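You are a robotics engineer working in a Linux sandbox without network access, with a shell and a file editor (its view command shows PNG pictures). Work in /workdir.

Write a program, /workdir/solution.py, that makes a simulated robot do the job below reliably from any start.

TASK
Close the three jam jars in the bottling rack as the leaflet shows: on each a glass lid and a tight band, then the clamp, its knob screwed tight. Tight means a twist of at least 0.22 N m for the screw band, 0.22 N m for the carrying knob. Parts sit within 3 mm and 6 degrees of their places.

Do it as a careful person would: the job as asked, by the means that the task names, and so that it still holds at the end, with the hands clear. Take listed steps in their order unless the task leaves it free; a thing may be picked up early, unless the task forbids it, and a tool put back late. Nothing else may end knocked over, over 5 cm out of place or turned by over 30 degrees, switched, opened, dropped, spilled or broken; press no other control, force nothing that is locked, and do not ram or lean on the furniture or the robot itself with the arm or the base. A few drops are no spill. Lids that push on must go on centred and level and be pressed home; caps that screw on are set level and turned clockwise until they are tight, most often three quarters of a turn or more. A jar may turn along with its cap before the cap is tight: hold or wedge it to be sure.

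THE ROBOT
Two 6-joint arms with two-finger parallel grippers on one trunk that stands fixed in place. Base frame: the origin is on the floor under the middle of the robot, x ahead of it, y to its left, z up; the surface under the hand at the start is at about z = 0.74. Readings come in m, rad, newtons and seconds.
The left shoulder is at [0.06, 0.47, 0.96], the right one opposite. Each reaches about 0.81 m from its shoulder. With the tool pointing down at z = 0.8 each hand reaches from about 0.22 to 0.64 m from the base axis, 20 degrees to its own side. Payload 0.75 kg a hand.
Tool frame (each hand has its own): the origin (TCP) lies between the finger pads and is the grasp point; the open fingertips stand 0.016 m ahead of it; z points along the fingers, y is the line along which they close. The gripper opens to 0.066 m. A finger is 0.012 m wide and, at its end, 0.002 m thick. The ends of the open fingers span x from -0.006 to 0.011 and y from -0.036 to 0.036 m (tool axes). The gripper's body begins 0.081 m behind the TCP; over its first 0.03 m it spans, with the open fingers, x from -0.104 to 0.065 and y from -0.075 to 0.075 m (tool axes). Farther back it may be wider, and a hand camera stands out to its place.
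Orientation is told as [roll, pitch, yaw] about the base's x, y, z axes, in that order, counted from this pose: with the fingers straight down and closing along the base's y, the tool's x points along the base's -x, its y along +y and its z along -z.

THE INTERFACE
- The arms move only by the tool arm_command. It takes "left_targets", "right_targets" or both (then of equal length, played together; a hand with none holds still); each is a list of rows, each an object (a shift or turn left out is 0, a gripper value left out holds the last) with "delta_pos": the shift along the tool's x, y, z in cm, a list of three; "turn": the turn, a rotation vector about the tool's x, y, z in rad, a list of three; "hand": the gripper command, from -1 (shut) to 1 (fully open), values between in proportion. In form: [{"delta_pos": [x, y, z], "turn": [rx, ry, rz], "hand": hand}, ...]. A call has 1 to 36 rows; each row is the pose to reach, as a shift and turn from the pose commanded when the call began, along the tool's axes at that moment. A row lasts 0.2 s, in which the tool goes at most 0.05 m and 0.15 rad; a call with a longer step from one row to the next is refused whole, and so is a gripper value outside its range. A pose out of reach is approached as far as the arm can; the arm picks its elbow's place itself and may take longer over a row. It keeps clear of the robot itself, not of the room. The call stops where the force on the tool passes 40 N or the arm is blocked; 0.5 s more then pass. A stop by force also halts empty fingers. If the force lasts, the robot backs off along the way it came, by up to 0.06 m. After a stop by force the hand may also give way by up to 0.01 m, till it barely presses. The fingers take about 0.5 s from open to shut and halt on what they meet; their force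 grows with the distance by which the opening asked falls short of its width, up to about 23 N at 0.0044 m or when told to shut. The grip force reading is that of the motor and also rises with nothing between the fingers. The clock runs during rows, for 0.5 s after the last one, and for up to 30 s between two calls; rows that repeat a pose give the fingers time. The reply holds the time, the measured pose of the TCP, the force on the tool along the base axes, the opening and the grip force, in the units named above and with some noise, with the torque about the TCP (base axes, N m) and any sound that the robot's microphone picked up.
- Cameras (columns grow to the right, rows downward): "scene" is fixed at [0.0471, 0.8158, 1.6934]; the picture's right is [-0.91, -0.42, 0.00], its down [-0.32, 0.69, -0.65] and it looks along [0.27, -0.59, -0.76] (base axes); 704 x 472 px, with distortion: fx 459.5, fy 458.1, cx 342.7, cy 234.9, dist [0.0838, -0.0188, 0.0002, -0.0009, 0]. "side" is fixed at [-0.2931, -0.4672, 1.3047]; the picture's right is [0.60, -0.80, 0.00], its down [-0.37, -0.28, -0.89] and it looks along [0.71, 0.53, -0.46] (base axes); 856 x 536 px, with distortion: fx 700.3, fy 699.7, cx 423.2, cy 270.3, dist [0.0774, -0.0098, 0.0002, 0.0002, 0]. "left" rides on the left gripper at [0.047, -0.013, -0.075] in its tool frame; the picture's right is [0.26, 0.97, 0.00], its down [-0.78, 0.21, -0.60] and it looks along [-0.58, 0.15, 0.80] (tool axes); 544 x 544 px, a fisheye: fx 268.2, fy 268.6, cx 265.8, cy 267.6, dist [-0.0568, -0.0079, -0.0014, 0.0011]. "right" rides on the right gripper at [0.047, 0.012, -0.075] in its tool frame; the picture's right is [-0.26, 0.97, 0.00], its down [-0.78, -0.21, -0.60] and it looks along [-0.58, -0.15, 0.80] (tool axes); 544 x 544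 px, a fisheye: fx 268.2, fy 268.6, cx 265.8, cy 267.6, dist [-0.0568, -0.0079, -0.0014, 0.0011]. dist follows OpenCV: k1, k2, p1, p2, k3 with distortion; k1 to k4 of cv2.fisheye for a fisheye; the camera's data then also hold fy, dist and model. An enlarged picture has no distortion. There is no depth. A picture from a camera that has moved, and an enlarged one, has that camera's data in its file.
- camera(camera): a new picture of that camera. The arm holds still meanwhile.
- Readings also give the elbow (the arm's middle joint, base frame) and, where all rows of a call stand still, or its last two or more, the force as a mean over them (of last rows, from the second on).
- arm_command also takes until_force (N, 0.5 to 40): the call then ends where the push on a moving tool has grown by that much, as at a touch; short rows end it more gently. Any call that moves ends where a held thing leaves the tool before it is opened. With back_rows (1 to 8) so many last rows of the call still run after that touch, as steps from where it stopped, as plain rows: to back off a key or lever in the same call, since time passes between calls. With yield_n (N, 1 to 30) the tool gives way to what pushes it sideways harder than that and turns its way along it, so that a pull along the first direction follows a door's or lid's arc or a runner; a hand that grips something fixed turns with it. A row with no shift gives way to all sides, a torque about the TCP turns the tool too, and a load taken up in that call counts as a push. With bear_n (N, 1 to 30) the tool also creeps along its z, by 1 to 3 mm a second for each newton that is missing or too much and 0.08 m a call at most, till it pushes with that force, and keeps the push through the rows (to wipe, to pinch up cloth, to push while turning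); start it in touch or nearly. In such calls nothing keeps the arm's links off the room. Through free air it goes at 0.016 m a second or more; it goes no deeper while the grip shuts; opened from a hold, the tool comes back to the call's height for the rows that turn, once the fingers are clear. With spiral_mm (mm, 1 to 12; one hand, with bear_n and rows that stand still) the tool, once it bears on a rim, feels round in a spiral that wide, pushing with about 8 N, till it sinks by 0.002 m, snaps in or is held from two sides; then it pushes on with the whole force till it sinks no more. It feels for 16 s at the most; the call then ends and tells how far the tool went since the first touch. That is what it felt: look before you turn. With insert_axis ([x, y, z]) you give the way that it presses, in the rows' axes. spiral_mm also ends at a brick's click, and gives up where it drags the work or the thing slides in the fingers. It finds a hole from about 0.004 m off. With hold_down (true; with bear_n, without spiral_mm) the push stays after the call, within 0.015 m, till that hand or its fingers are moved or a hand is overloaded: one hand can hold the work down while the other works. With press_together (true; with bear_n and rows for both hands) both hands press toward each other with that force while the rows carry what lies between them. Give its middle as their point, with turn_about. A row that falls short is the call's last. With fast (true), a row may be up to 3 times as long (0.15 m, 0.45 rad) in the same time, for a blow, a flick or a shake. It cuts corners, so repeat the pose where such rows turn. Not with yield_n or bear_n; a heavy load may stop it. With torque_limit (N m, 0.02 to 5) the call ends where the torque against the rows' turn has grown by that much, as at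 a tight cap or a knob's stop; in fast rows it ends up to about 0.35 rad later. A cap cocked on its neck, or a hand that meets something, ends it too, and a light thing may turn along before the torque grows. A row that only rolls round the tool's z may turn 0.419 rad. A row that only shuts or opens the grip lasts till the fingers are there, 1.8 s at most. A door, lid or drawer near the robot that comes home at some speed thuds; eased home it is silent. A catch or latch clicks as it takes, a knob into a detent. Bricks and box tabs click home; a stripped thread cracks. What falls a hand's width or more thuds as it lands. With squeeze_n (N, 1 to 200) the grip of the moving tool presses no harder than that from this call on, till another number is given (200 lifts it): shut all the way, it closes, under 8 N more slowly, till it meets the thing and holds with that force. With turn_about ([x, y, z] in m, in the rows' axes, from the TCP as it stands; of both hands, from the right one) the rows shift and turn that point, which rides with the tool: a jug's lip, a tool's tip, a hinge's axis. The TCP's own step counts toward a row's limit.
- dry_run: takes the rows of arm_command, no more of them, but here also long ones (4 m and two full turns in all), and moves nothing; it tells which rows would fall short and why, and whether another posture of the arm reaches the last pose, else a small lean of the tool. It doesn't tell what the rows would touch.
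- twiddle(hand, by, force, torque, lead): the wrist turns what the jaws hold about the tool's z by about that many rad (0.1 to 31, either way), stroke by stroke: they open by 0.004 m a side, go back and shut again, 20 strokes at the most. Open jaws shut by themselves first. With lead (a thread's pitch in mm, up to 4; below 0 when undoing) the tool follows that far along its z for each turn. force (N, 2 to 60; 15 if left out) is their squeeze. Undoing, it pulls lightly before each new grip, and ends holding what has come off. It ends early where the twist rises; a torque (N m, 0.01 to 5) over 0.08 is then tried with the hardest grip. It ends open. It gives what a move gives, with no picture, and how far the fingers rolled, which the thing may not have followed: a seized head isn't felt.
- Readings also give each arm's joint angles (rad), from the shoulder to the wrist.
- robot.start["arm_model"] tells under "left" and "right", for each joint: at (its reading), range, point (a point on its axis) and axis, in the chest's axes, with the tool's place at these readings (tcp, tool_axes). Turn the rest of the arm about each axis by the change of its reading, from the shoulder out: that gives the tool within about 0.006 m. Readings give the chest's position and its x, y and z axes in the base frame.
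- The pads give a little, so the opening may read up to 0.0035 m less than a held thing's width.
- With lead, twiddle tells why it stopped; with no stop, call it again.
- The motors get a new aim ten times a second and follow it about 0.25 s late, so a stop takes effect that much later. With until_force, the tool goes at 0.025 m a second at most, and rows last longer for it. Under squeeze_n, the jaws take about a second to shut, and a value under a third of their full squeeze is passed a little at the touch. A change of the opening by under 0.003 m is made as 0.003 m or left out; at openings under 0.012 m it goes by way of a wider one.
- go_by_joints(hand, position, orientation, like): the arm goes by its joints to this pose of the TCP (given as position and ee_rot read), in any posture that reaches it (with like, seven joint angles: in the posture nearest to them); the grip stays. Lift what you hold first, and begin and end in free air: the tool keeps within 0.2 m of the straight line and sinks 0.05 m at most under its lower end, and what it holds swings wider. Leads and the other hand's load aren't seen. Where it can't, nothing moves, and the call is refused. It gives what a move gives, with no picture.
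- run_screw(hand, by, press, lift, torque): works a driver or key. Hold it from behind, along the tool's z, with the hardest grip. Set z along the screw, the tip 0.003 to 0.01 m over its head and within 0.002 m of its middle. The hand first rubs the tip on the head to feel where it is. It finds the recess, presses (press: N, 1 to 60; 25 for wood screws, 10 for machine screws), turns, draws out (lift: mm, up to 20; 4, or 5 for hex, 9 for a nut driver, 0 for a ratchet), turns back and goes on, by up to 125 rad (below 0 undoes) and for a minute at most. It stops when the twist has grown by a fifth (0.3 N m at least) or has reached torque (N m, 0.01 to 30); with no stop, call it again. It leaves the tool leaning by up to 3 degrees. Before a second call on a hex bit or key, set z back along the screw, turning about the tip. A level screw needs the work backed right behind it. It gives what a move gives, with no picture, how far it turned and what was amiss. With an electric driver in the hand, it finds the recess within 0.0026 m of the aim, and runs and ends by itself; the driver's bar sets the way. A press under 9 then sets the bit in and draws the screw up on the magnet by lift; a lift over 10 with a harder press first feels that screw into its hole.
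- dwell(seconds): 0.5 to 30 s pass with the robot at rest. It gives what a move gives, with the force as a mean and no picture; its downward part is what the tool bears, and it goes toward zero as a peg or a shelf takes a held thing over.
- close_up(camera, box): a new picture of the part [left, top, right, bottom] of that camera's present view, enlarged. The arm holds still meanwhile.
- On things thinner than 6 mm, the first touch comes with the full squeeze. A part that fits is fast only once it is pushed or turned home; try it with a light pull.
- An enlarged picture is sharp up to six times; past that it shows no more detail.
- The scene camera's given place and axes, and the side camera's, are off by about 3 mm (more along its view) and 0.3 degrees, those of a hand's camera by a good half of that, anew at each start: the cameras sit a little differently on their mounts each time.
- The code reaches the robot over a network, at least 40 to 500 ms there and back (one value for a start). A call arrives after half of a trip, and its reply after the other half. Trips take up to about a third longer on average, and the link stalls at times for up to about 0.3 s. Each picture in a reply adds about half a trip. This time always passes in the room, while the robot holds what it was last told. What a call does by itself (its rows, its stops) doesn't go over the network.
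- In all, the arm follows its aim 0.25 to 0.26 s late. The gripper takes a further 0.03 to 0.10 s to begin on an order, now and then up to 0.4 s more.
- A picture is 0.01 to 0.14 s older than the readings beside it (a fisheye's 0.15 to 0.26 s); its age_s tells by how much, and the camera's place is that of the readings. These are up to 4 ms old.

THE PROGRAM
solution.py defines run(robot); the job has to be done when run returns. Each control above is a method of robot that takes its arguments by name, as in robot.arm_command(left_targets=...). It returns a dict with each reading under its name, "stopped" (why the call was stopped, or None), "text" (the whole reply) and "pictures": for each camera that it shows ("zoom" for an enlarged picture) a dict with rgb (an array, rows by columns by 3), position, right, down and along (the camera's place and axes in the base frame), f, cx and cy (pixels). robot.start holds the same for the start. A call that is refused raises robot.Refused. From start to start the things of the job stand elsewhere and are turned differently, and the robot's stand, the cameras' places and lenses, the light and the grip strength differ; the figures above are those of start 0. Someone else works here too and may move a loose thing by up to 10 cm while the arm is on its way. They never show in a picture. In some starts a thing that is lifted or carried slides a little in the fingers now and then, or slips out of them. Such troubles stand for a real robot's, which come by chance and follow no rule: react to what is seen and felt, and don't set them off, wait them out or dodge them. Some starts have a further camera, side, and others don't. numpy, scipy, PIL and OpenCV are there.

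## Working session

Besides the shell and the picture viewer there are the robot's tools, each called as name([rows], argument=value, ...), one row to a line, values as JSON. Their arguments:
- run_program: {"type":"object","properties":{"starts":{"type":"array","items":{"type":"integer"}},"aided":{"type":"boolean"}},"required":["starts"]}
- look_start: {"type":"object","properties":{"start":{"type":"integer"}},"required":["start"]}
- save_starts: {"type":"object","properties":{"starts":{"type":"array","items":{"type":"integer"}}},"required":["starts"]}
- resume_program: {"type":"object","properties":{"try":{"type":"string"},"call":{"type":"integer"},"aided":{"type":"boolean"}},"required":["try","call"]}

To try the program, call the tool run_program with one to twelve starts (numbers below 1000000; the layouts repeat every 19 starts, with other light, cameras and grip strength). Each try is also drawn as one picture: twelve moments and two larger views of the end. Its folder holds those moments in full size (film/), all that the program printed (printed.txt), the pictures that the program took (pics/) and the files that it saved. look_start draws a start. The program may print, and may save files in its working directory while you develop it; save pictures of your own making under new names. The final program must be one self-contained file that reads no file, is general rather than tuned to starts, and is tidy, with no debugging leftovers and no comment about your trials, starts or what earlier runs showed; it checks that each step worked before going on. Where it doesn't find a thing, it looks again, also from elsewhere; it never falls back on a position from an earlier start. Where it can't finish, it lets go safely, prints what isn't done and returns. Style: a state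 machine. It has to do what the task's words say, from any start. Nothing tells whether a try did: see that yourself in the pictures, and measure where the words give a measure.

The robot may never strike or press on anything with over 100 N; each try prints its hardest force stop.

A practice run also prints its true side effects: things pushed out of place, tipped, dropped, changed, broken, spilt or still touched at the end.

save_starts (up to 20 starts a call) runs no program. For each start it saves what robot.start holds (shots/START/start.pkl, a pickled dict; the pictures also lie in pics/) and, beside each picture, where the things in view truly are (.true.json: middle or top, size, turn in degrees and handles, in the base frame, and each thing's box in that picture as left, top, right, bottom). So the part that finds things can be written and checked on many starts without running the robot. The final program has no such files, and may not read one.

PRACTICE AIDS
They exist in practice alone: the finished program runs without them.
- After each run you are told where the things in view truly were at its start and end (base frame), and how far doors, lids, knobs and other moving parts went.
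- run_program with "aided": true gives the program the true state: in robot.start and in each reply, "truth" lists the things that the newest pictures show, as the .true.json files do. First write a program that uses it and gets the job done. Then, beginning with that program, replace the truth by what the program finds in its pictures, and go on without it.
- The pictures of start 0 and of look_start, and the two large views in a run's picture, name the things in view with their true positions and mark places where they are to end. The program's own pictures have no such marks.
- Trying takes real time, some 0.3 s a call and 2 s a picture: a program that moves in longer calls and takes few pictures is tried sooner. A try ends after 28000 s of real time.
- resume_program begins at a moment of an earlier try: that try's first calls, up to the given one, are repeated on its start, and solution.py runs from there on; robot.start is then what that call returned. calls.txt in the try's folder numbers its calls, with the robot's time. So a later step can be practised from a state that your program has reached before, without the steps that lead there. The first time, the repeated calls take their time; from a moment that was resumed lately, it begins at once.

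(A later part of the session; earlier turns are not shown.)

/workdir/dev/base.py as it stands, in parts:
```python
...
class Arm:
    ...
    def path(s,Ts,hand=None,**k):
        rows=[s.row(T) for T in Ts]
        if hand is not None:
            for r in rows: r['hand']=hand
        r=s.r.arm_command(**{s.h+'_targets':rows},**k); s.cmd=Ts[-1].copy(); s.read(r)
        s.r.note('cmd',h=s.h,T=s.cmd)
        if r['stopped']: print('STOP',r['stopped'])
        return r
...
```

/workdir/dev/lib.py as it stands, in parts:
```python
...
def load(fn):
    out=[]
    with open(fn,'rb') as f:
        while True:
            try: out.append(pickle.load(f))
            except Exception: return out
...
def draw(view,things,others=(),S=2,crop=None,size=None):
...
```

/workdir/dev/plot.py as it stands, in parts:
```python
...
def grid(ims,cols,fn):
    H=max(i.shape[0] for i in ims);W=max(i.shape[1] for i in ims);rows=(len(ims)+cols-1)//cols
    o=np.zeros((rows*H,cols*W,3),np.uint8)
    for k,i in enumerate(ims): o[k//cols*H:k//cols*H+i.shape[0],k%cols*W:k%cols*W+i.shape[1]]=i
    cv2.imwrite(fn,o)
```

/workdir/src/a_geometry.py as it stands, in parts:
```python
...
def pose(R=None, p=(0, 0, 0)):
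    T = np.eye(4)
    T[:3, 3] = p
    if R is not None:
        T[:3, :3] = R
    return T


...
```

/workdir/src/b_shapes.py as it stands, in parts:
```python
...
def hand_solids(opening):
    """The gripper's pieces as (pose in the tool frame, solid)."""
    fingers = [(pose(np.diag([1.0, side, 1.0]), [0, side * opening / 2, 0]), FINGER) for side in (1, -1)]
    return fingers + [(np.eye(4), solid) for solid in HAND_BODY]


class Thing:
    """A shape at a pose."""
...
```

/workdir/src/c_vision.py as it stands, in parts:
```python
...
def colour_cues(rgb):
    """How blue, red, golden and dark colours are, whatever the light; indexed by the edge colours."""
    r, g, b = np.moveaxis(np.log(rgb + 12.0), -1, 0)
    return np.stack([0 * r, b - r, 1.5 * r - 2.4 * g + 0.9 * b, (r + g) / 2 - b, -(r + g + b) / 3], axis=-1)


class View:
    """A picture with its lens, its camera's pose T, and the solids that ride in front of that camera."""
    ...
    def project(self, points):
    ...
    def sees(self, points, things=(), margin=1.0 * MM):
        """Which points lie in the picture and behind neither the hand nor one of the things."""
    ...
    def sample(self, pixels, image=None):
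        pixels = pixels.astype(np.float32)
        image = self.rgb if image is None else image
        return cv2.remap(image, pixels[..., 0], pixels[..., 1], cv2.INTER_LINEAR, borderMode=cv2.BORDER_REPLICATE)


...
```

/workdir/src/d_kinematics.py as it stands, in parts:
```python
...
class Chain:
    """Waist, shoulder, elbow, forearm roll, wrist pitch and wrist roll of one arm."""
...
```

```bash
cd /workdir; cat dev/lib.py dev/ex.py; cat solution.py
```

```text
import glob,pickle,time,sys
for _f in sorted(glob.glob('/workdir/src/*.py')): exec(compile(open(_f).read(),_f,'exec'))
from plot import panel,grid
np.set_printoptions(precision=3,suppress=True,linewidth=170)
def load(fn):
    out=[]
    with open(fn,'rb') as f:
        while True:
            try: out.append(pickle.load(f))
            except Exception: return out
def rpy(a): return Rotation.from_euler('xyz',a).as_matrix()@TOOL_DOWN
NAMES={'plum jam jar':(JAR,30),'glass lid':(LID,0),'screw band':(BAND,0),'three-armed clamp':(CLAMP,90),'carrying knob':(KNOB,0),'bottling rack':(RACK,90),'preserving board':(BOARD,0)}
def true_things(tr):
    out=[]
    for t in tr:
        if t['name'] in NAMES:
            s,y=NAMES[t['name']];T=pose(rot_z((t['yaw']+y)*DEG),np.array(t['centre'])-[0,0,s.height/2])
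            if s is CLAMP: T=T@pose(p=[-0.0155,0,0])
            th=Thing(s,T);th.tilt=t['tilt'];out.append(th)
    return out
def draw(view,things,others=(),S=2,crop=None,size=None):
    tr=Trace(view,things,others,3)
    im=np.clip(view.rgb[...,::-1],0,255).astype(np.uint8);o=np.zeros(2)
    if crop is not None:
        c,h=crop;o=np.array(c)-h;S=size/(2*h);dim=(size,size)
    else: dim=(int(im.shape[1]*S),int(im.shape[0]*S))
    im=cv2.warpAffine(im,np.array([[S,0,-o[0]*S],[0,S,-o[1]*S]],float),dim,flags=cv2.INTER_CUBIC)
    if len(tr.points):
        for u,s in zip(tr.pixels,tr.support()):
            cv2.circle(im,tuple(np.round((u-o)*S*16).astype(int)),16,(0,255,0) if s>0.3 else (255,0,255),-1,cv2.LINE_AA,4)
    return im
import sys; sys.path.insert(0,'/workdir/dev')
from lib import *
class Rec:
    def __init__(s,robot):
        s.r=robot; s.start=s.last=robot.start; s.Refused=robot.Refused; s.f=open('log.pkl','wb'); pickle.dump(('start',{},robot.start),s.f); s.n=0; s.t0=time.time(); s.limit=480
    def note(s,name,**k):
        pickle.dump((name,k,None),s.f); s.f.flush()
    def __getattr__(s,n):
        def call(**k):
            s.n+=1
            if time.time()-s.t0>s.limit: raise SystemExit('time limit')
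            r=getattr(s.r,n)(**k); pickle.dump((n,k,r),s.f); s.f.flush(); s.last=r
            extra=[l for l in r['text'].split('\n') if l and not l.startswith(('left','right','chest','clock'))]
            if n not in('camera','close_up') and extra: print(' #',s.n,n,' | '.join(extra)[:400])
            return r
        return call
def grasp(point,psi,lam):
    R=rot_z(psi)@rot_y(lam)@np.diag([1.,-1,-1])
    return pose(R,np.array(point)-R@[0.004*np.clip(lam/.4,-1,1),0,0.016])
class Ex:
    def __init__(s,robot,state=None):
        s.r=Rec(robot)
        if state: 
            st=pickle.load(open(state,'rb')); s.r.start={**st['start'],**{k:v for k,v in robot.start.items() if k!='pictures'}}
            class R0: start=st['start']
        s.th=true_things(st['start']['truth'] if state else robot.start['truth'])
        s.B=[t for t in s.th if t.shape is BOARD][0];s.K=[t for t in s.th if t.shape is RACK][0]
        s.th=[t for t in s.th if t not in (s.B,s.K)]
        s.C=Calibration(s.B,s.K);s.C.P[60:,60:]*=0.001
        s.L=Hand(R0 if state else s.r,'left',s.C);s.R=Hand(R0 if state else s.r,'right',s.C)
        s.start0=st['start'] if state else robot.start
        if state:
            s.C.x,s.C.P,s.K.T,s.B.T=st['C']
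            for t,T in zip(s.th,st['th']): t.T=T
            for h,(c,rd) in zip((s.L,s.R),st['cmd']):
                h.robot=h.arm.robot=s.r;h.arm.read(s.r.dwell(seconds=0.5));h.arm.command=c
    def save(s,name):
        pickle.dump(dict(start=s.start0,C=(s.C.x,s.C.P,s.K.T,s.B.T),th=[t.T for t in s.th],cmd=[(h.arm.command,h.arm.reading) for h in (s.L,s.R)]),open(name+'.pkl','wb'));print('saved',name,'at call',s.r.n)
    def near(s,shape,xy): return min([t for t in s.th if t.shape is shape],key=lambda t:np.linalg.norm(t.T[:2,3]-xy[:2]))
    def truth(s,shape,p):
        c=[t for t in true_things(s.r.last['truth']) if t.shape is shape]
        return min(c,key=lambda t:np.linalg.norm(t.middle-p)) if c else None
    def say(s,tag,h,shape=None,ref=None):
        t=shape and s.truth(shape,h.tool[:3,3]);ref=np.zeros(3) if ref is None else ref
        print(tag,'tcp',((h.tool[:3,3]-ref)*1e3).round(1),'w%.1f'%(h.arm.opening*1e3),'F',h.arm.force.round(0),'Mz',h.arm.moment[2],*((shape.name,((t.T[:3,3]-ref)*1e3).round(1),'yaw%.0f'%(heading(t.T[:,0])/DEG),'tilt',t.tilt) if t else ()))
    def look(s,h,tag=''):
        s.C.debug=[];pre=h.tool;v=h.look(s.th);s.r.note('view',T=v.T,tool=h.tool,side=h.side,w=h.arm.opening,tag=tag,held=h.held and (h.held.shape.name,h.held.T))
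        print('  look',tag,(gap(pre,h.tool)*1e3).round(1),*[x for d in s.C.debug for x in d]);return v
    def home(s,h,xy=None):
        p=np.r_[xy if xy is not None else h.chain.shoulder[:2]*[1,.75]+[.3,0],1.0]
        h.arm.jump(grasp(p,heading(h.chain.shoulder-p),0))
    def vantage(s,h,target,dpsi,dist,lam0=-15):
        for lam in range(lam0,70,3):
            R=grasp(target,heading(h.chain.shoulder-target)+dpsi,lam*DEG)[:3,:3]
            T=pose(R,target-R@(np.array([.047,0,-.075])+dist*np.array([-.3,0,.954])))
            if h.chain.slack(T)>0.2: return T
    def survey(s,h):
        sg=1 if h.side=='left' else -1;y0=s.K.T[1,3]
        for i,(x,y,z,dp,d) in enumerate([(.48,.1,.76,0,.36),(.40,.24,.76,.7,.32),(.62,.26,.76,.2,.32),(.50,.22,.76,-.9,.32),(.495,0,.8,-.6,.3),(.495,0,.8,.6,.3)]):
            T=s.vantage(h,np.array([x,y0+sg*y,z]),sg*dp,d)
            if T is None: print('no vantage',i);continue
            T[2,3]=max(T[2,3],0.95)
            h.arm.jump(T) if i==0 else h.move(T)
            h.arm.send([h.arm.command]);s.look(h,'survey')
    def pick(s,h,t,z,psi,lam,**o):
        G=grasp(apply(t.T,[0,0,z]),psi,lam)
        top=lambda T:shifted(T,[0,0,0.94-T[2,3]])
        h.move(top(h.tool),top(G),shifted(G,UP*0.035),opening=0.066);s.look(h,'pre '+t.shape.name)
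        now=[n for n in true_things(s.r.last['truth']) if n.shape is t.shape and min(np.linalg.norm(n.middle-o_.middle) for o_ in s.th)>0.006]
        if now and np.linalg.norm(s.truth(t.shape,t.middle).middle-t.middle)>0.004:
            print('MOVED');t.T=now[0].T;return s.pick(h,t,z,psi,lam,**o)
        h.move(shifted(G,UP*0.018),step=0.008);h.settle(shifted(G,UP*0.018));h.move(G,step=0.006);s.say('down',h,t.shape,G[:3,3])
        h.settle(G);s.say('settled',h,t.shape,G[:3,3])
        h.grip(0,**o);s.say('shut',h,t.shape,G[:3,3]);h.held=Thing(t.shape,inv(h.tool)@t.T);s.th.remove(t);s.carry=t
        h.move(shifted(G,UP*0.04),step=0.01);s.look(h,'held '+t.shape.name);s.true_hold(h)
    def true_hold(s,h):
        t=s.truth(h.held.shape,h.tool[:3,3]);old=h.held.T;T=h.tool@old;T[:3,3]=t.T[:3,3];h.held.T=inv(h.tool)@T;print('  slip',(gap(old,h.held.T)[:3]*1e3).round(1),'tilt',t.tilt)
    def place(s,h,P,above,release=True):
        top=lambda T:shifted(T,[0,0,0.94-T[2,3]]);G=lambda dz:shifted(P,UP*dz)@inv(h.held.T);sh=h.held.shape
        h.move(top(h.tool),top(G(0)),G(above+0.015));s.look(h,'over '+sh.name);s.true_hold(h)
        h.move(G(above),step=0.006);h.settle(G(above),h.held.T[:3,3]);s.look(h,'hover '+sh.name);s.say('hover',h,sh,P[:3,3])
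        n=int(np.ceil(above/0.008))
        for k in range(n):
            h.move(G(above*(n-1-k)/n),step=0.004,learn=0);s.say('in',h,sh,P[:3,3])
        s.carry.T=P;s.th.append(s.carry);h.held=None
        if release: s.release(h,sh,P)
    def release(s,h,sh,P):
        h.grip(h.arm.opening+0.012);s.say('open',h,sh,P[:3,3]);h.move(shifted(h.tool,UP*0.05),step=0.01);s.look(h,'after '+sh.name);s.say('left',h,sh,P[:3,3])
    def socket(s,k,z):
        return pose(rot_z(0),s.K.T[:3,3]+rot_z(k*120*DEG)@[0.062,0,z])
import sys,os; sys.path.insert(0,'/workdir/dev')
from ex import *
def run(robot):
    n=int(os.getcwd().split('start')[-1])
    e=Ex(robot);L,R=e.L,e.R
    rad=lambda h,T:heading(h.chain.shoulder-T[:3,3])
    e.home(L,[.25,.6]);e.survey(R)
    if n%19!=8:
        e.home(R,[.25,-.5]);e.r.camera(camera='scene');e.survey(L)
        for t in e.th:
            if t.shape is JAR and t.tilt>40:
                for dp in (-.5,.5):
                    T=e.vantage(L,t.middle,dp,.26);T[2,3]=max(T[2,3],0.89);L.move(T);L.arm.send([L.arm.command]);e.look(L,'odd')
                u=View(robot.start['pictures']['scene']).project(t.middle);e.home(L,[.25,.6]);e.r.close_up(camera='scene',box=[int(x) for x in (*(u-50),*(u+50))])
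        return
    off=np.array([1,-1,0])*[0,0.0012][n//19%2];lam=28*DEG
    c=e.near(CLAMP,np.zeros(2));y=heading(c.T[:,0]);d=wrap(rad(R,e.K.T)-rad(R,c.T)+y,120*DEG);a=rad(R,c.T)+d/2;psi=rad(R,e.K.T)-d/2;print(d/DEG)
    e.pick(R,c,0.006,a,lam)
    e.place(R,pose(rot_z(y+psi-a),e.K.T[:3,3]+UP*.095+off),0.033)
    k=e.near(KNOB,np.zeros(2));a=-100*DEG;r0=rad(R,e.K.T);hi,lo=r0+40*DEG,r0-40*DEG;psi=hi
    e.pick(R,k,0.021,a,lam)
    e.place(R,pose(rot_z(psi-a)@k.T[:3,:3],e.K.T[:3,3]+UP*.113+off),0.016,False);P=e.K.T
    for i in range(20):
        z=e.truth(KNOB,R.tool[:3,3]).T[2,3]+0.021;G=lambda a:grasp([*P[:2,3],z],a,lam)
        if i: R.grip(0.046);R.move(*[G(a) for a in np.linspace(psi,hi,13)[1:]]);R.settle(G(hi),tolerance=0.0012);R.grip(0)
        R.move(*[G(a) for a in np.linspace(hi,lo,15)[1:]],learn=0,torque_limit=0.3);psi=heading(R.tool[:,0]);e.say('stroke',R,KNOB,P[:3,3]);e.say('      ',R,CLAMP,P[:3,3])
        if R.arm.stopped: break
    e.release(R,KNOB,P);e.say('',R,CLAMP,P[:3,3])
```

View /workdir/start0/pics/000_scene.png

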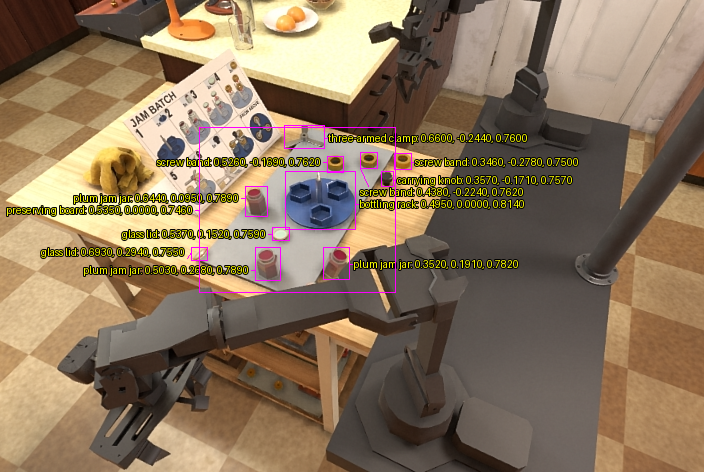

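```bash
cd /workdir; ls runs shots tmp | head -150; cat mont.py; cat dev/plot.py; cat shots/0/pics/*scene*.true.json | head -c 3000
```

```text
runs:
002_start0
004_start8
005_start17
006_start17
007_start17
008_start17
008_start36
008_start55
009_start27
009_start46
009_start65
009_start8
010_start100
010_start101
010_start102
010_start103
010_start104
010_start107
010_start110
010_start111
010_start113
010_start122
010_start95
010_start97

shots:
0
1
10
1005
11
12
13
14
15
16
17
18
19
2
20
24
25
3
4
5
5006
6
7
77777
8
9
999999

tmp:
a.png
b.png
cal.pkl
cal2.pkl
fr.npz
import sys
from PIL import Image
def mont(files,out,cols=2,w=None):
    ims=[Image.open(f).convert('RGB') for f in files]
    if w: ims=[i.resize((w,int(i.height*w/i.width)),Image.LANCZOS) for i in ims]
    W=max(i.width for i in ims);H=max(i.height for i in ims)
    rows=(len(ims)+cols-1)//cols
    o=Image.new('RGB',(W*cols,H*rows))
    for k,i in enumerate(ims): o.paste(i,((k%cols)*W,(k//cols)*H))
    o.save(out)
if __name__=='__main__':
    mont(sys.argv[4:],sys.argv[1],int(sys.argv[2]),int(sys.argv[3]) or None)
import numpy as np, cv2
COL=[(200,0,0),(0,0,220),(0,150,0),(0,140,220),(160,0,160),(100,100,100)]
def panel(series,w=600,h=300,title='',lines=True):
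    im=np.full((h,w,3),255,np.uint8)
    xs=np.concatenate([np.asarray(s[0],float) for s in series]);ys=np.concatenate([np.asarray(s[1],float) for s in series])
    x0,x1,y0,y1=np.nanmin(xs),np.nanmax(xs)+1e-9,np.nanmin(ys),np.nanmax(ys)+1e-9
    f=lambda x,y:(int(50+(x-x0)/(x1-x0)*(w-60)),int(h-20-(y-y0)/(y1-y0)*(h-40)))
    def ticks(a,b):
        st=10**np.floor(np.log10((b-a)/3));st*=5 if (b-a)/st>20 else 2 if (b-a)/st>8 else 1
        return np.arange(np.ceil(a/st),np.floor(b/st)+1)*st
    for y in ticks(y0,y1):
        cv2.line(im,f(x0,y),f(x1,y),(225,225,225));cv2.putText(im,'%.4g'%y,(0,f(x0,y)[1]+4),0,0.38,(0,0,0))
    for x in ticks(x0,x1):
        cv2.line(im,f(x,y0),f(x,y1),(225,225,225));cv2.putText(im,'%.4g'%x,(f(x,y0)[0]-10,h-5),0,0.38,(0,0,0))
    for k,s in enumerate(series):
        p=[f(x,y) for x,y in zip(s[0],s[1]) if np.isfinite(x+y)]
        for a in p: cv2.circle(im,a,2,COL[k%6],-1)
        if lines: cv2.polylines(im,[np.array(p)],False,COL[k%6])
    cv2.putText(im,title,(60,14),0,0.5,(0,0,0))
    return im
def grid(ims,cols,fn):
    H=max(i.shape[0] for i in ims);W=max(i.shape[1] for i in ims);rows=(len(ims)+cols-1)//cols
    o=np.zeros((rows*H,cols*W,3),np.uint8)
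    for k,i in enumerate(ims): o[k//cols*H:k//cols*H+i.shape[0],k%cols*W:k%cols*W+i.shape[1]]=i
    cv2.imwrite(fn,o)
{"time_s": 0.0, "things": [{"name": "plum jam jar", "centre": [0.352, 0.191, 0.782], "size": [0.05, 0.058, 0.074], "yaw": 23.0, "tilt": 16, "foot_top_z": [0.739, 0.824], "box": [323, 247, 349, 279]}, {"name": "glass lid", "centre": [0.693, 0.294, 0.755], "size": [0.043, 0.043, 0.014], "yaw": 69.0, "tilt": 38, "foot_top_z": [0.732, 0.777], "box": [191, 247, 207, 260]}, {"name": "plum jam jar", "centre": [0.644, 0.095, 0.789], "size": [0.05, 0.058, 0.074], "yaw": 172.0, "tilt": 0, "foot_top_z": [0.752, 0.826], "box": [245, 186, 267, 216]}, {"name": "glass lid", "centre": [0.537, 0.152, 0.759], "size": [0.043, 0.043, 0.014], "yaw": 76.0, "tilt": 0, "foot_top_z": [0.752, 0.766], "box": [272, 227, 289, 240]}, {"name": "plum jam jar", "centre": [0.503, 0.268, 0.789], "size": [0.05, 0.058, 0.074], "yaw": 141.0, "tilt": 0, "foot_top_z": [0.752, 0.826], "box": [255, 247, 280, 280]}, {"name": "glass lid", "centre": [0.377, 0.277, 0.755], "size": [0.043, 0.043, 0.014], "yaw": -9.0, "tilt": 39, "foot_top_z": [0.734, 0.775]}, {"name": "three-armed clamp", "centre": [0.66, -0.244, 0.76], "size": [0.129, 0.114, 0.016], "yaw": 87.0, "tilt": 0, "foot_top_z": [0.752, 0.768], "box": [284, 125, 324, 148]}, {"name": "screw band", "centre": [0.438, -0.224, 0.762], "size": [0.052, 0.052, 0.02], "yaw": 98.0, "tilt": 0, "foot_top_z": [0.752, 0.772], "box": [360, 152, 377, 168]}, {"name": "screw band", "centre": [0.346, -0.278, 0.75], "size": [0.052, 0.052, 0.02], "yaw": 73.0, "tilt": 0, "foot_top_z": [0.74, 0.76], "box": [394, 153, 411, 169]}, {"name": "screw band", "centre": [0.526, -0.169, 0.762], "size": [0.052, 0.052, 0.02], "yaw": 136.0, "tilt": 0, "foot_top_z": [0.752, 0.772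], "box": [327, 156, 343, 172]}, {"name": "carrying knob", "centre": [0.357, -0.171, 0.757], "size": [0.036, 0.036, 0.034], "yaw": -166.0, "tilt": 0, "foot_top_z": [0.74, 0.774], "box": [381, 171, 393, 186]}, {"name": "bottling rack", "centre": [0.495, 0.0, 0.814], "size": [0.2, 0.2, 0.124], "yaw": -90.0, "tilt": 0, "foot_top_z": [0.752, 0.876], "box": [285, 171, 355, 229]}, {"name": "preserving board", "centre": [0.535, 0.0, 0.746], "size": [0.62, 0.3, 0.012], "yaw": -90.0, "tilt": 0, "foot_top_z": [0.74, 0.752], "box": [199, 127, 395, 292]}]}
```

```bash
cd /workdir; cat > dev/data.py <<'E'
import sys; sys.path.insert(0,'/workdir/dev')
from lib import *
def views_of(run):
    L=load(f'/workdir/runs/{run}/log.pkl');start=L[0][2];out=[];last=None;scenes=[]
    for n,k,r in L:
        if n=='camera':
            last=r
            if k['camera']=='scene': scenes.append(View(r['pictures']['scene']))
        if n=='view':
            v=View(last['pictures'][k['side']]);v.rawT=v.T;v.T=k['T'];v.tag=k['tag'];v.tool=k['tool'];v.side=k['side'];v.truth=last.get('truth');v.reply=last;v.held=k['held']
            v.riders=[(inv(v.T)@k['tool']@T,s) for T,s in hand_solids(k['w'])];out.append(v)
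    return start,out,scenes
def bgr(v): return np.clip(v.rgb[...,::-1],0,255).astype(np.uint8)
E
cat > t.py <<'E'
from dev.data import *
s,V,S=views_of('010_start101')
print([v.tag for v in V])
grid([cv2.resize(bgr(v),(400,400),interpolation=cv2.INTER_AREA) for v in V],5,'tmp/a.png')
E
python3 t.py
```

```text
['survey', 'survey', 'survey', 'survey', 'survey', 'survey', 'survey', 'survey', 'survey', 'survey', 'survey', 'survey', 'odd', 'odd']
```

View /workdir/tmp/a.png

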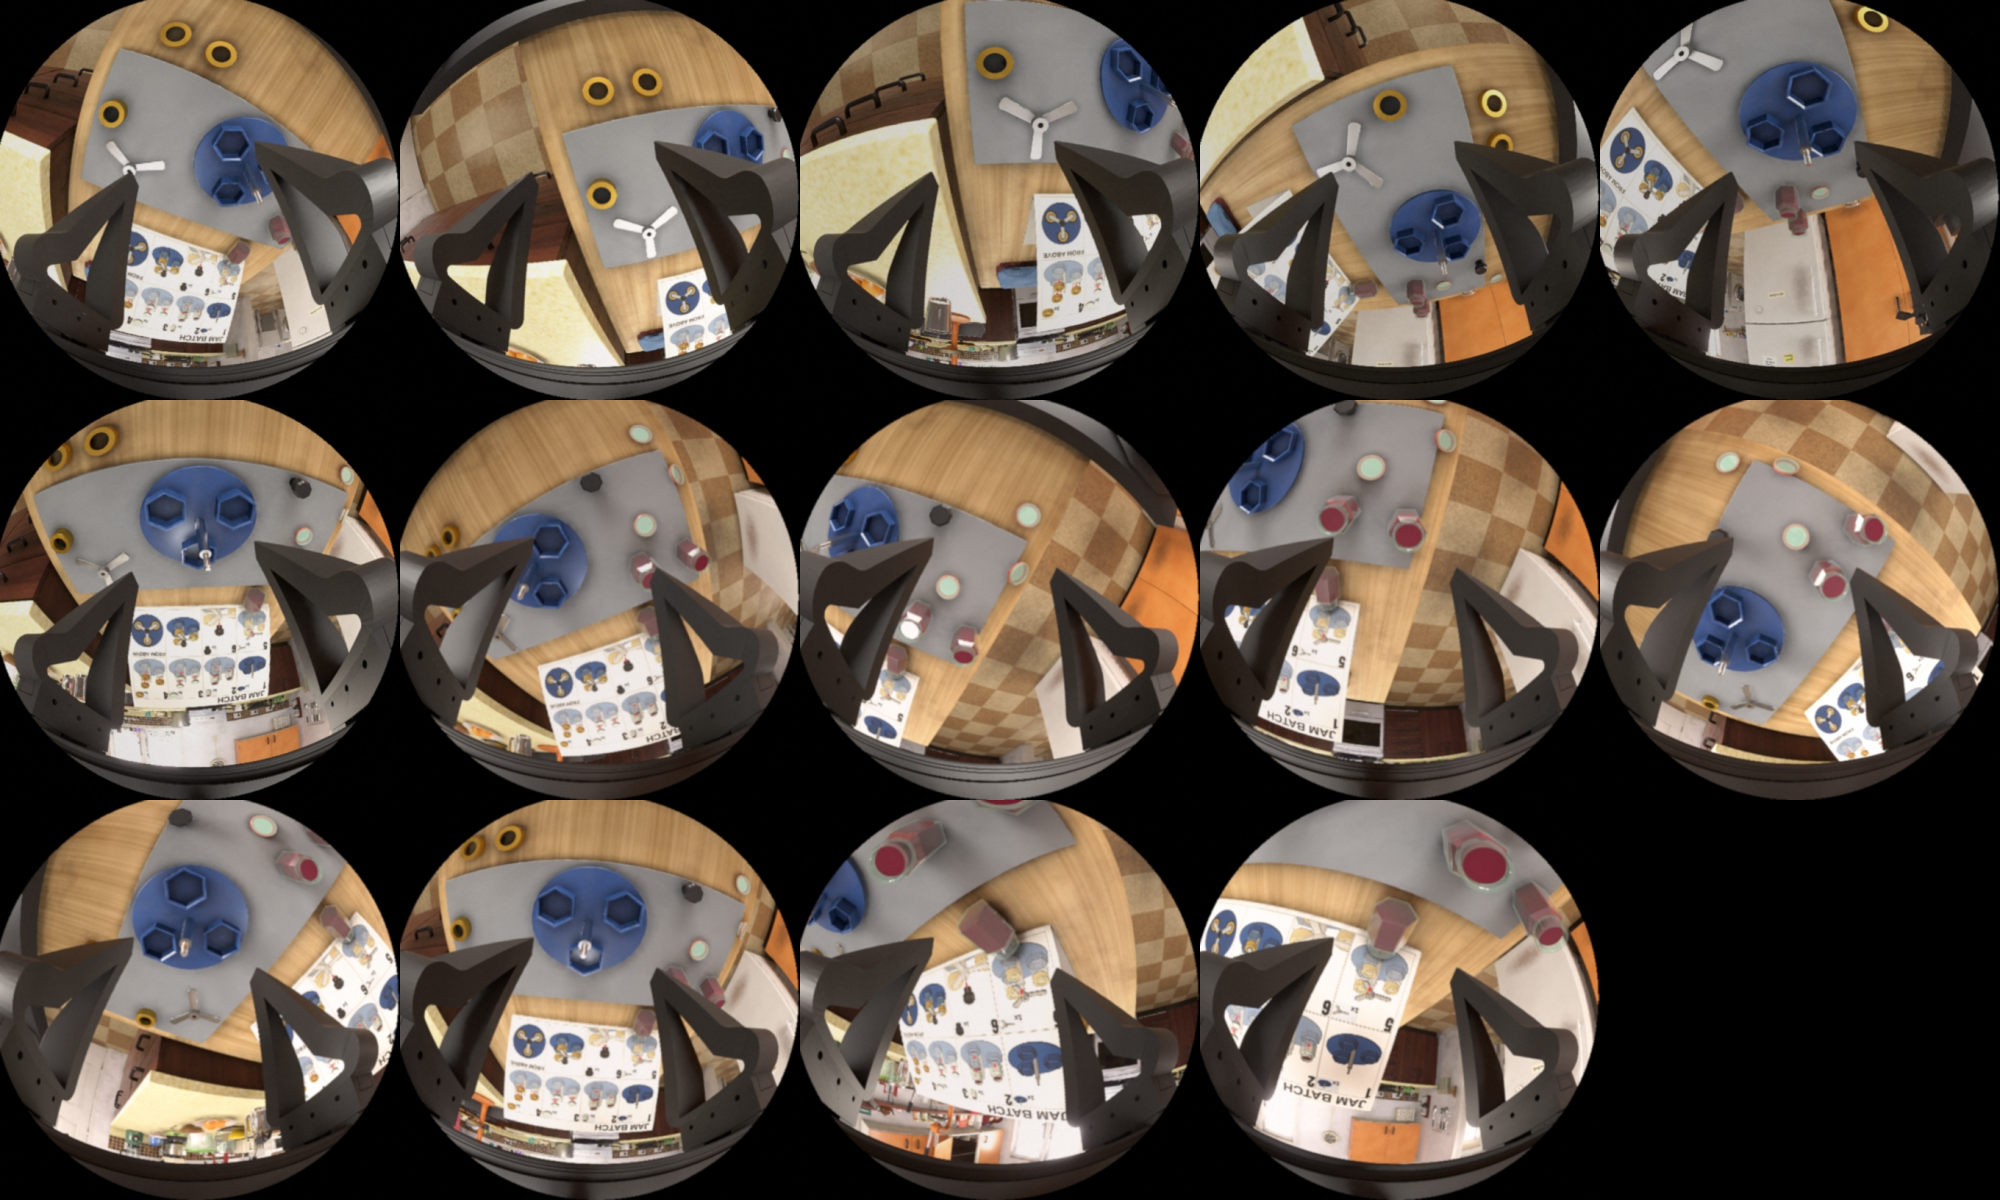

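```bash
cd /workdir; cat > t.py <<'E'
from dev.data import *
ims=[]
for n in (100,101,102,104,110):
    s,V,S=views_of(f'010_start{n}')
    t=[t for t in s['truth'] if 'jar' in t['name'] and t['tilt']>40][0];print(n,n%19,t)
    for v in V:
        if v.tag=='odd':
            ims.append(draw(v,[Thing(LID,pose(p=[5,5,0]))],crop=(v.project(t['centre']),70),size=300))
    L=load(f'/workdir/runs/010_start{n}/log.pkl')
    z=[r for k,_,r in L if k=='close_up'][0]['pictures']['zoom']['rgb'];print(z.shape)
    ims.append(cv2.resize(z[...,::-1],(300,300),interpolation=cv2.INTER_AREA))
ims=ims[0::3]+ims[1::3]+ims[2::3]
grid(ims,5,'tmp/a.png')
import json
for n in range(19):
    f=glob.glob(f'shots/{n}/pics/*.true.json');th={}
    for g in f:
        for t in json.load(open(g))['things']: th[tuple(t['centre'])]=t
    print(n,' '.join('%s(%d,%d%s)'%(t['name'].split()[-1][0].upper(),t['centre'][0]*1e3,t['centre'][1]*1e3,(' t%d'%t['tilt']) if t['tilt'] else '') for t in sorted(th.values(),key=lambda t:t['name']) if t['name'].split()[-1] not in('rack','board')))
E
python3 t.py
```

```text
100 5 {'name': 'plum jam jar', 'centre': [0.725, 0.223, 0.781], 'size': [0.05, 0.058, 0.074], 'yaw': 92.0, 'tilt': 53, 'foot_top_z': [0.729, 0.833]}
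(474, 704, 3)
101 6 {'name': 'plum jam jar', 'centre': [0.744, 0.209, 0.765], 'size': [0.05, 0.058, 0.074], 'yaw': 94.0, 'tilt': 90, 'foot_top_z': [0.727, 0.803]}
(474, 704, 3)
102 7 {'name': 'plum jam jar', 'centre': [0.313, 0.285, 0.765], 'size': [0.05, 0.058, 0.074], 'yaw': 173.0, 'tilt': 90, 'foot_top_z': [0.74, 0.79]}
(474, 704, 3)
104 9 {'name': 'plum jam jar', 'centre': [0.745, 0.225, 0.765], 'size': [0.05, 0.058, 0.074], 'yaw': 160.0, 'tilt': 90, 'foot_top_z': [0.74, 0.79]}
(474, 704, 3)
110 15 {'name': 'plum jam jar', 'centre': [0.753, 0.316, 0.765], 'size': [0.05, 0.058, 0.074], 'yaw': 66.0, 'tilt': 90, 'foot_top_z': [0.727, 0.802]}
(474, 704, 3)
0 K(357,-171) L(693,294 t38) L(537,152) L(377,277 t39) J(352,191 t16) J(644,95) J(503,268) B(438,-224) B(346,-278) B(526,-169) C(660,-244)
1 K(371,-262) L(359,154) L(635,327 t11) L(355,296) J(459,258) J(620,165) J(549,252) B(449,-151) B(333,-170) B(458,-319 t23) C(618,-200)
2 K(608,-208) L(375,280 t32) L(458,239) L(336,374) J(710,203 t18) J(601,279) J(436,398) B(331,-52) B(332,-148) B(483,-125) C(618,-100)
3 K(480,-36) L(622,294) L(338,373) L(427,406) J(713,373 t19) J(681,221) J(626,405) B(347,-78) B(383,-201 t18) B(515,-165) C(618,-100)
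4 K(355,111) L(348,179) L(423,150) L(363,246) J(505,179) J(524,265) J(653,174) B(335,-133) B(445,-280) B(349,-250) C(587,-275)
5 K(386,-227) C(458,-108) L(462,421 t31) L(692,384 t41) L(368,412 t11) S(460,-185) J(350,303 t13) J(725,223 t53) J(590,389) H(390,-168) B(464,-219 t23) B(455,-134) B(340,-62) C(594,-112)
6 K(404,211) L(343,339) L(442,369 t37) L(515,268) J(591,234) J(744,209 t90) J(600,337) B(330,-180) B(503,-219) B(331,-97) C(618,-150)
7 K(357,-19) L(494,369) L(572,384) L(652,269) J(460,265) J(313,285 t90) J(650,193) B(371,-123 t19) B(436,-219 t22) B(516,-220 t21) C(618,-100)
8 K(477,-163) L(446,253) L(350,309) L(452,138) J(342,145) J(665,141) J(633,296) B(433,-307) B(331,-112) B(405,-220) C(646,-211)
9 K(345,-134) W(480,345) L(457,421 t31) L(582,359) L(400,336) J(478,331) J(745,225 t90) J(664,364) B(432,-81) B(413,-194) B(515,-165) C(618,-100)
10 K(512,-290) L(646,92) L(539,162) L(626,205) J(537,249) J(552,91) J(333,146) B(429,-247) B(330,-246) B(353,-328) C(618,-250)
11 K(406,-170) L(399,-98) L(368,302 t11) L(437,318) J(520,210) J(649,210) J(636,351) B(332,-214) B(439,-251) B(515,-162) C(639,-189)
12 K(510,-230) L(615,203) L(368,277 t11) L(517,192) J(680,299) J(644,-139) J(585,277) B(470,-309) B(356,-163) B(392,-322 t16) C(627,-263)
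13 K(428,-44) L(455,421 t30) L(457,315) L(586,265) J(400,244) J(343,361) J(742,224 t90) B(333,-80) B(369,-184 t18) B(507,-148) C(640,-147)
14 K(500,-126) L(360,399) L(456,419 t35) L(518,315) J(339,302) J(710,221 t17) J(649,359) B(356,-89) B(430,-150) B(350,-192) C(645,-106)
15 K(390,-241) L(599,242) L(352,177) L(657,94) J(350,244 t14) J(524,168) J(753,316 t90) B(341,-144) B(370,-321 t14) B(509,-239) C(648,-183)
16 K(355,-182) L(352,115) L(416,318 t38) L(610,321 t31) S(460,-285) J(342,281) J(626,188) J(444,226) H(390,-268) B(473,-145) B(350,-251) B(451,-259) C(636,-265)
17 K(471,-119) L(452,427 t11) L(441,302) L(530,268) J(356,357) J(681,226) J(622,355) B(358,-194) B(491,-197) B(355,-101) C(618,-100)
18 K(508,-306) L(693,249 t38) L(360,95) L(540,163) J(355,236) J(661,149) J(445,244) B(430,-210) B(500,-240) B(396,-366 t18) C(618,-250)
```

View /workdir/tmp/a.png

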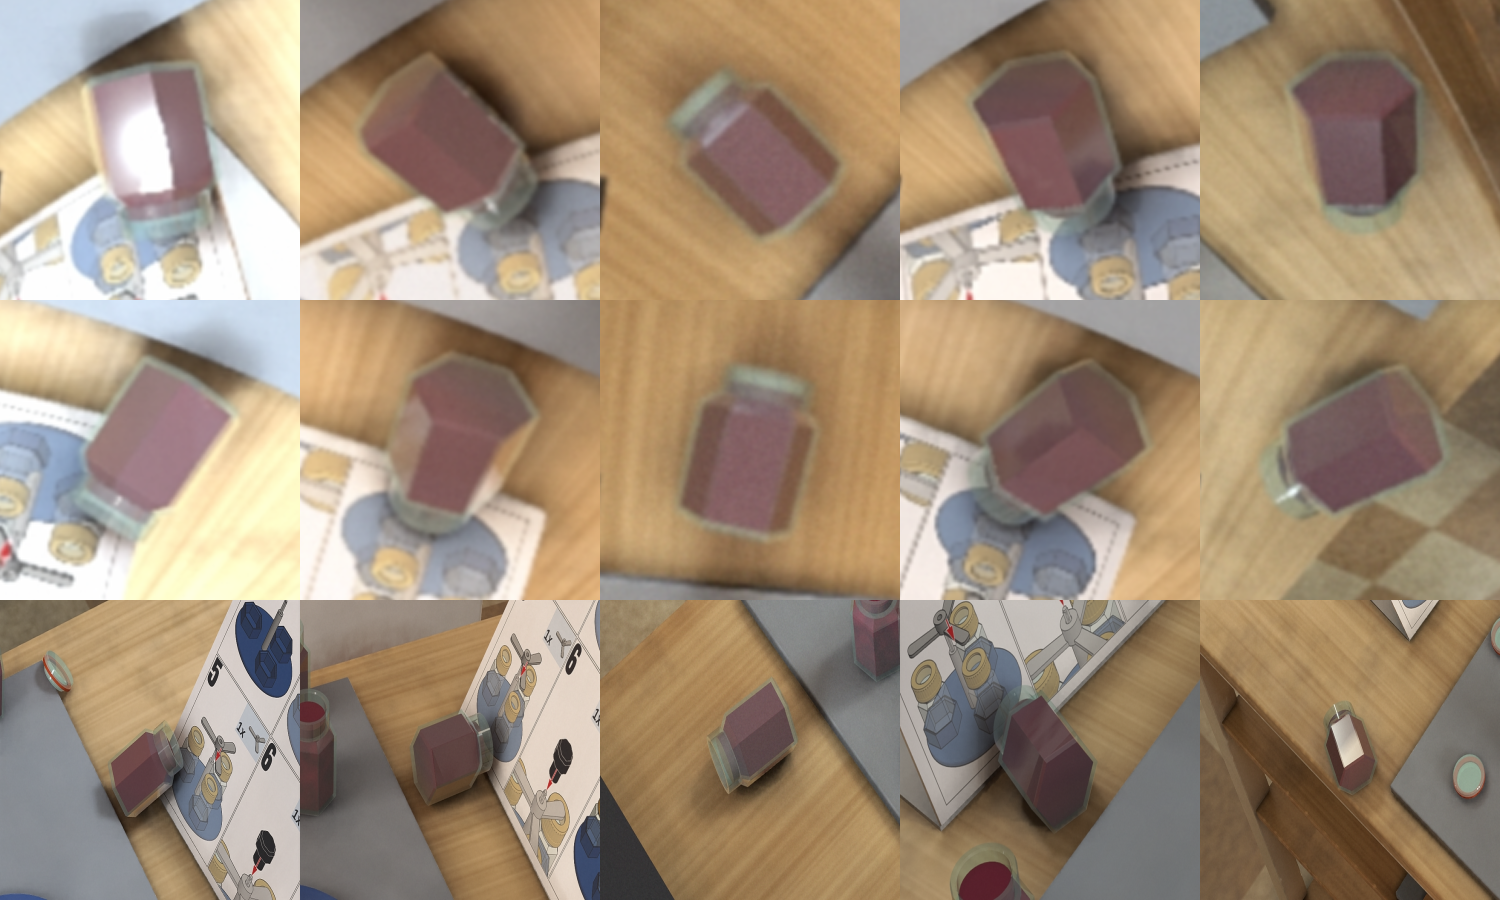

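```bash
cd /workdir; cat > t.py <<'E'
from dev.data import *
import os
ims=[]
xs=np.arange(0.15,0.95,0.004);ys=np.arange(-0.6,0.65,0.004)
G=np.stack([*np.meshgrid(xs,ys,indexing='ij'),np.full((len(xs),len(ys)),0.755)],-1)
for n in sorted(os.listdir('shots'),key=int)[:24]:
    s=pickle.load(open(f'shots/{n}/start.pkl','rb'));v=View(s['pictures']['scene'])
    print(n,v.T[:3,3],'side' in s['pictures'],np.array(s['left_position']),np.array(s['right_position']),Chain(s,'left').shoulder)
    ims.append(np.clip(v.sample(v.project(G)),0,255).astype(np.uint8)[::-1,::-1,::-1])
grid(ims,5,'tmp/a.png');print(Chain(s,'left').limits)
E
python3 t.py
```

```text
0 [0.047 0.816 1.693] True [0.337 0.707 1.057] [ 0.317 -0.159  1.081] [0.06 0.47 0.96]
1 [0.892 0.548 1.456] True [0.322 0.149 1.068] [ 0.4   -0.122  0.968] [0.06 0.47 0.96]
2 [0.414 0.798 1.449] True [0.391 0.291 1.012] [ 0.344 -0.083  0.969] [0.06 0.47 0.96]
3 [ 0.283 -0.926  1.653] True [0.338 0.248 1.077] [ 0.286 -0.045  1.044] [0.06 0.47 0.96]
4 [ 0.252 -0.584  1.534] True [0.369 0.197 1.018] [ 0.341 -0.094  1.04 ] [0.06 0.47 0.96]
5 [0.005 0.741 1.669] True [0.285 0.755 1.018] [ 0.349 -0.054  0.968] [0.06 0.47 0.96]
6 [0.372 0.749 1.421] True [0.368 0.2   1.032] [ 0.349 -0.057  0.968] [0.06 0.47 0.96]
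7 [0.08  0.735 1.37 ] True [0.315 0.161 1.081] [ 0.347 -0.07   0.994] [0.06 0.47 0.96]
8 [ 0.216 -0.701  1.423] True [0.333 0.121 1.001] [ 0.327 -0.135  1.053] [0.06 0.47 0.96]
9 [0.428 0.875 1.349] True [0.457 0.299 1.009] [ 0.348 -0.063  0.968] [0.06 0.47 0.96]
10 [0.208 0.514 1.586] True [0.392 0.145 0.969] [ 0.374 -0.187  0.996] [0.06 0.47 0.96]
11 [ 0.059 -0.866  1.625] True [0.364 0.207 1.014] [ 0.331 -0.128  1.013] [0.06 0.47 0.96]
12 [-0.022  0.701  1.757] True [0.419 0.765 0.986] [ 0.31  -0.172  1.084] [0.06 0.47 0.96]
13 [0.031 0.797 1.374] True [0.314 0.165 1.1  ] [ 0.344 -0.081  0.968] [0.06 0.47 0.96]
14 [0.112 0.764 1.448] True [0.337 0.249 1.099] [ 0.28  -0.075  1.054] [0.06 0.47 0.96]
15 [ 0.07  -0.677  1.926] True [0.319 0.154 1.018] [ 0.364 -0.205  1.012] [0.06 0.47 0.96]
16 [ 0.158 -1.04   1.573] True [0.331 0.127 1.036] [ 0.397 -0.128  0.969] [0.06 0.47 0.96]
17 [0.252 0.8   1.429] True [0.306 0.179 1.084] [ 0.346 -0.075  1.009] [0.06 0.47 0.96]
18 [ 0.008 -1.053  1.555] True [0.327 0.136 0.999] [ 0.33  -0.129  1.007] [0.06 0.47 0.96]
19 [0.194 1.004 1.654] True [0.329 0.131 1.039] [ 0.331 -0.125  1.046] [0.06 0.47 0.96]
20 [ 0.24  -0.652  1.462] True [0.323 0.72  1.009] [ 0.275 -0.091  1.062] [0.06 0.47 0.96]
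24 [0.109 0.778 1.363] True [0.376 0.255 1.076] [ 0.337 -0.107  1.037] [0.06 0.47 0.96]
25 [0.306 0.76  1.38 ] True [0.335 0.251 1.073] [ 0.403 -0.111  0.968] [0.06 0.47 0.96]
1005 [ 0.301 -0.382  1.63 ] True [0.384 0.29  1.043] [ 0.339 -0.103  1.005] [0.06 0.47 0.96]
[[-3.054  3.054]
 [-1.815  1.222]
 [ 0.035  3.107]
 [-3.054  3.054]
 [-1.833  2.199]
 [-3.054  3.054]]
```

View /workdir/tmp/a.png

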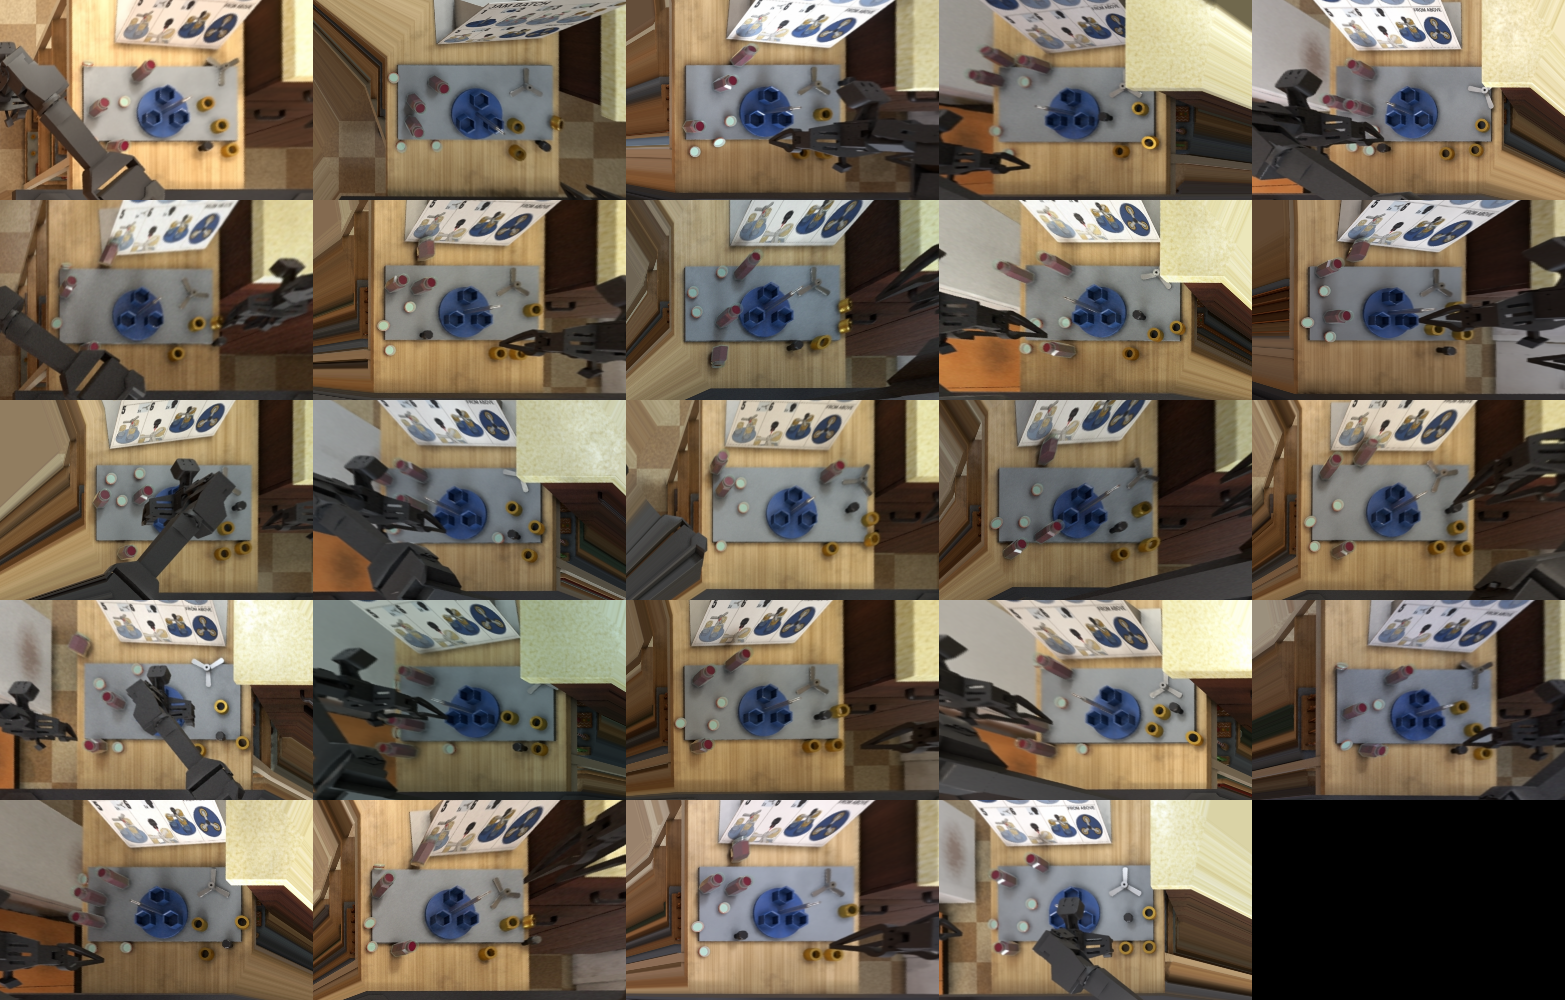

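```bash
cd /workdir; cat > t.py <<'E'
from dev.data import *
CELL=2*MM
GRID=np.stack(np.meshgrid(np.arange(0.18,0.86,CELL),np.arange(-0.55,0.55,CELL),indexing='ij'),-1)
def level(board,xy):
    l=(xy-board.T[:2,3])@board.T[:2,:2]
    return TABLE_Z+BOARD.height*(np.abs(l)<BOARD_HALF*MM).all(-1)
def rings(v,z,edges):
    P=np.concatenate([GRID,np.full(GRID.shape[:2]+(1,),z)],-1)
    seen=v.sees(P[::2,::2].reshape(-1,3),margin=2*MM).reshape(P[::2,::2].shape[:2]);seen=cv2.resize(seen.astype(np.float32),GRID.shape[1::-1])
    c=colour_cues(v.sample(v.project(P)))[...,1:].astype(np.float32)
    return c,seen
ims=[]
for n in (100,104):
    s,V,S=views_of(f'010_start{n}')
    for v in (V[1],V[7]):
        c,seen=rings(v,0.765,None)
        for k,(lo,hi) in ((1,(-.3,.8)),(2,(-.3,1.5)),(3,(-5.6,-3))):
            ims.append(cv2.cvtColor((np.clip((c[...,k]-lo)/(hi-lo),0,1)*255*seen).astype(np.uint8)[::-1,::-1],cv2.COLOR_GRAY2BGR))
grid(ims,3,'tmp/a.png')
E
python3 t.py
```

```text
(no output)
```

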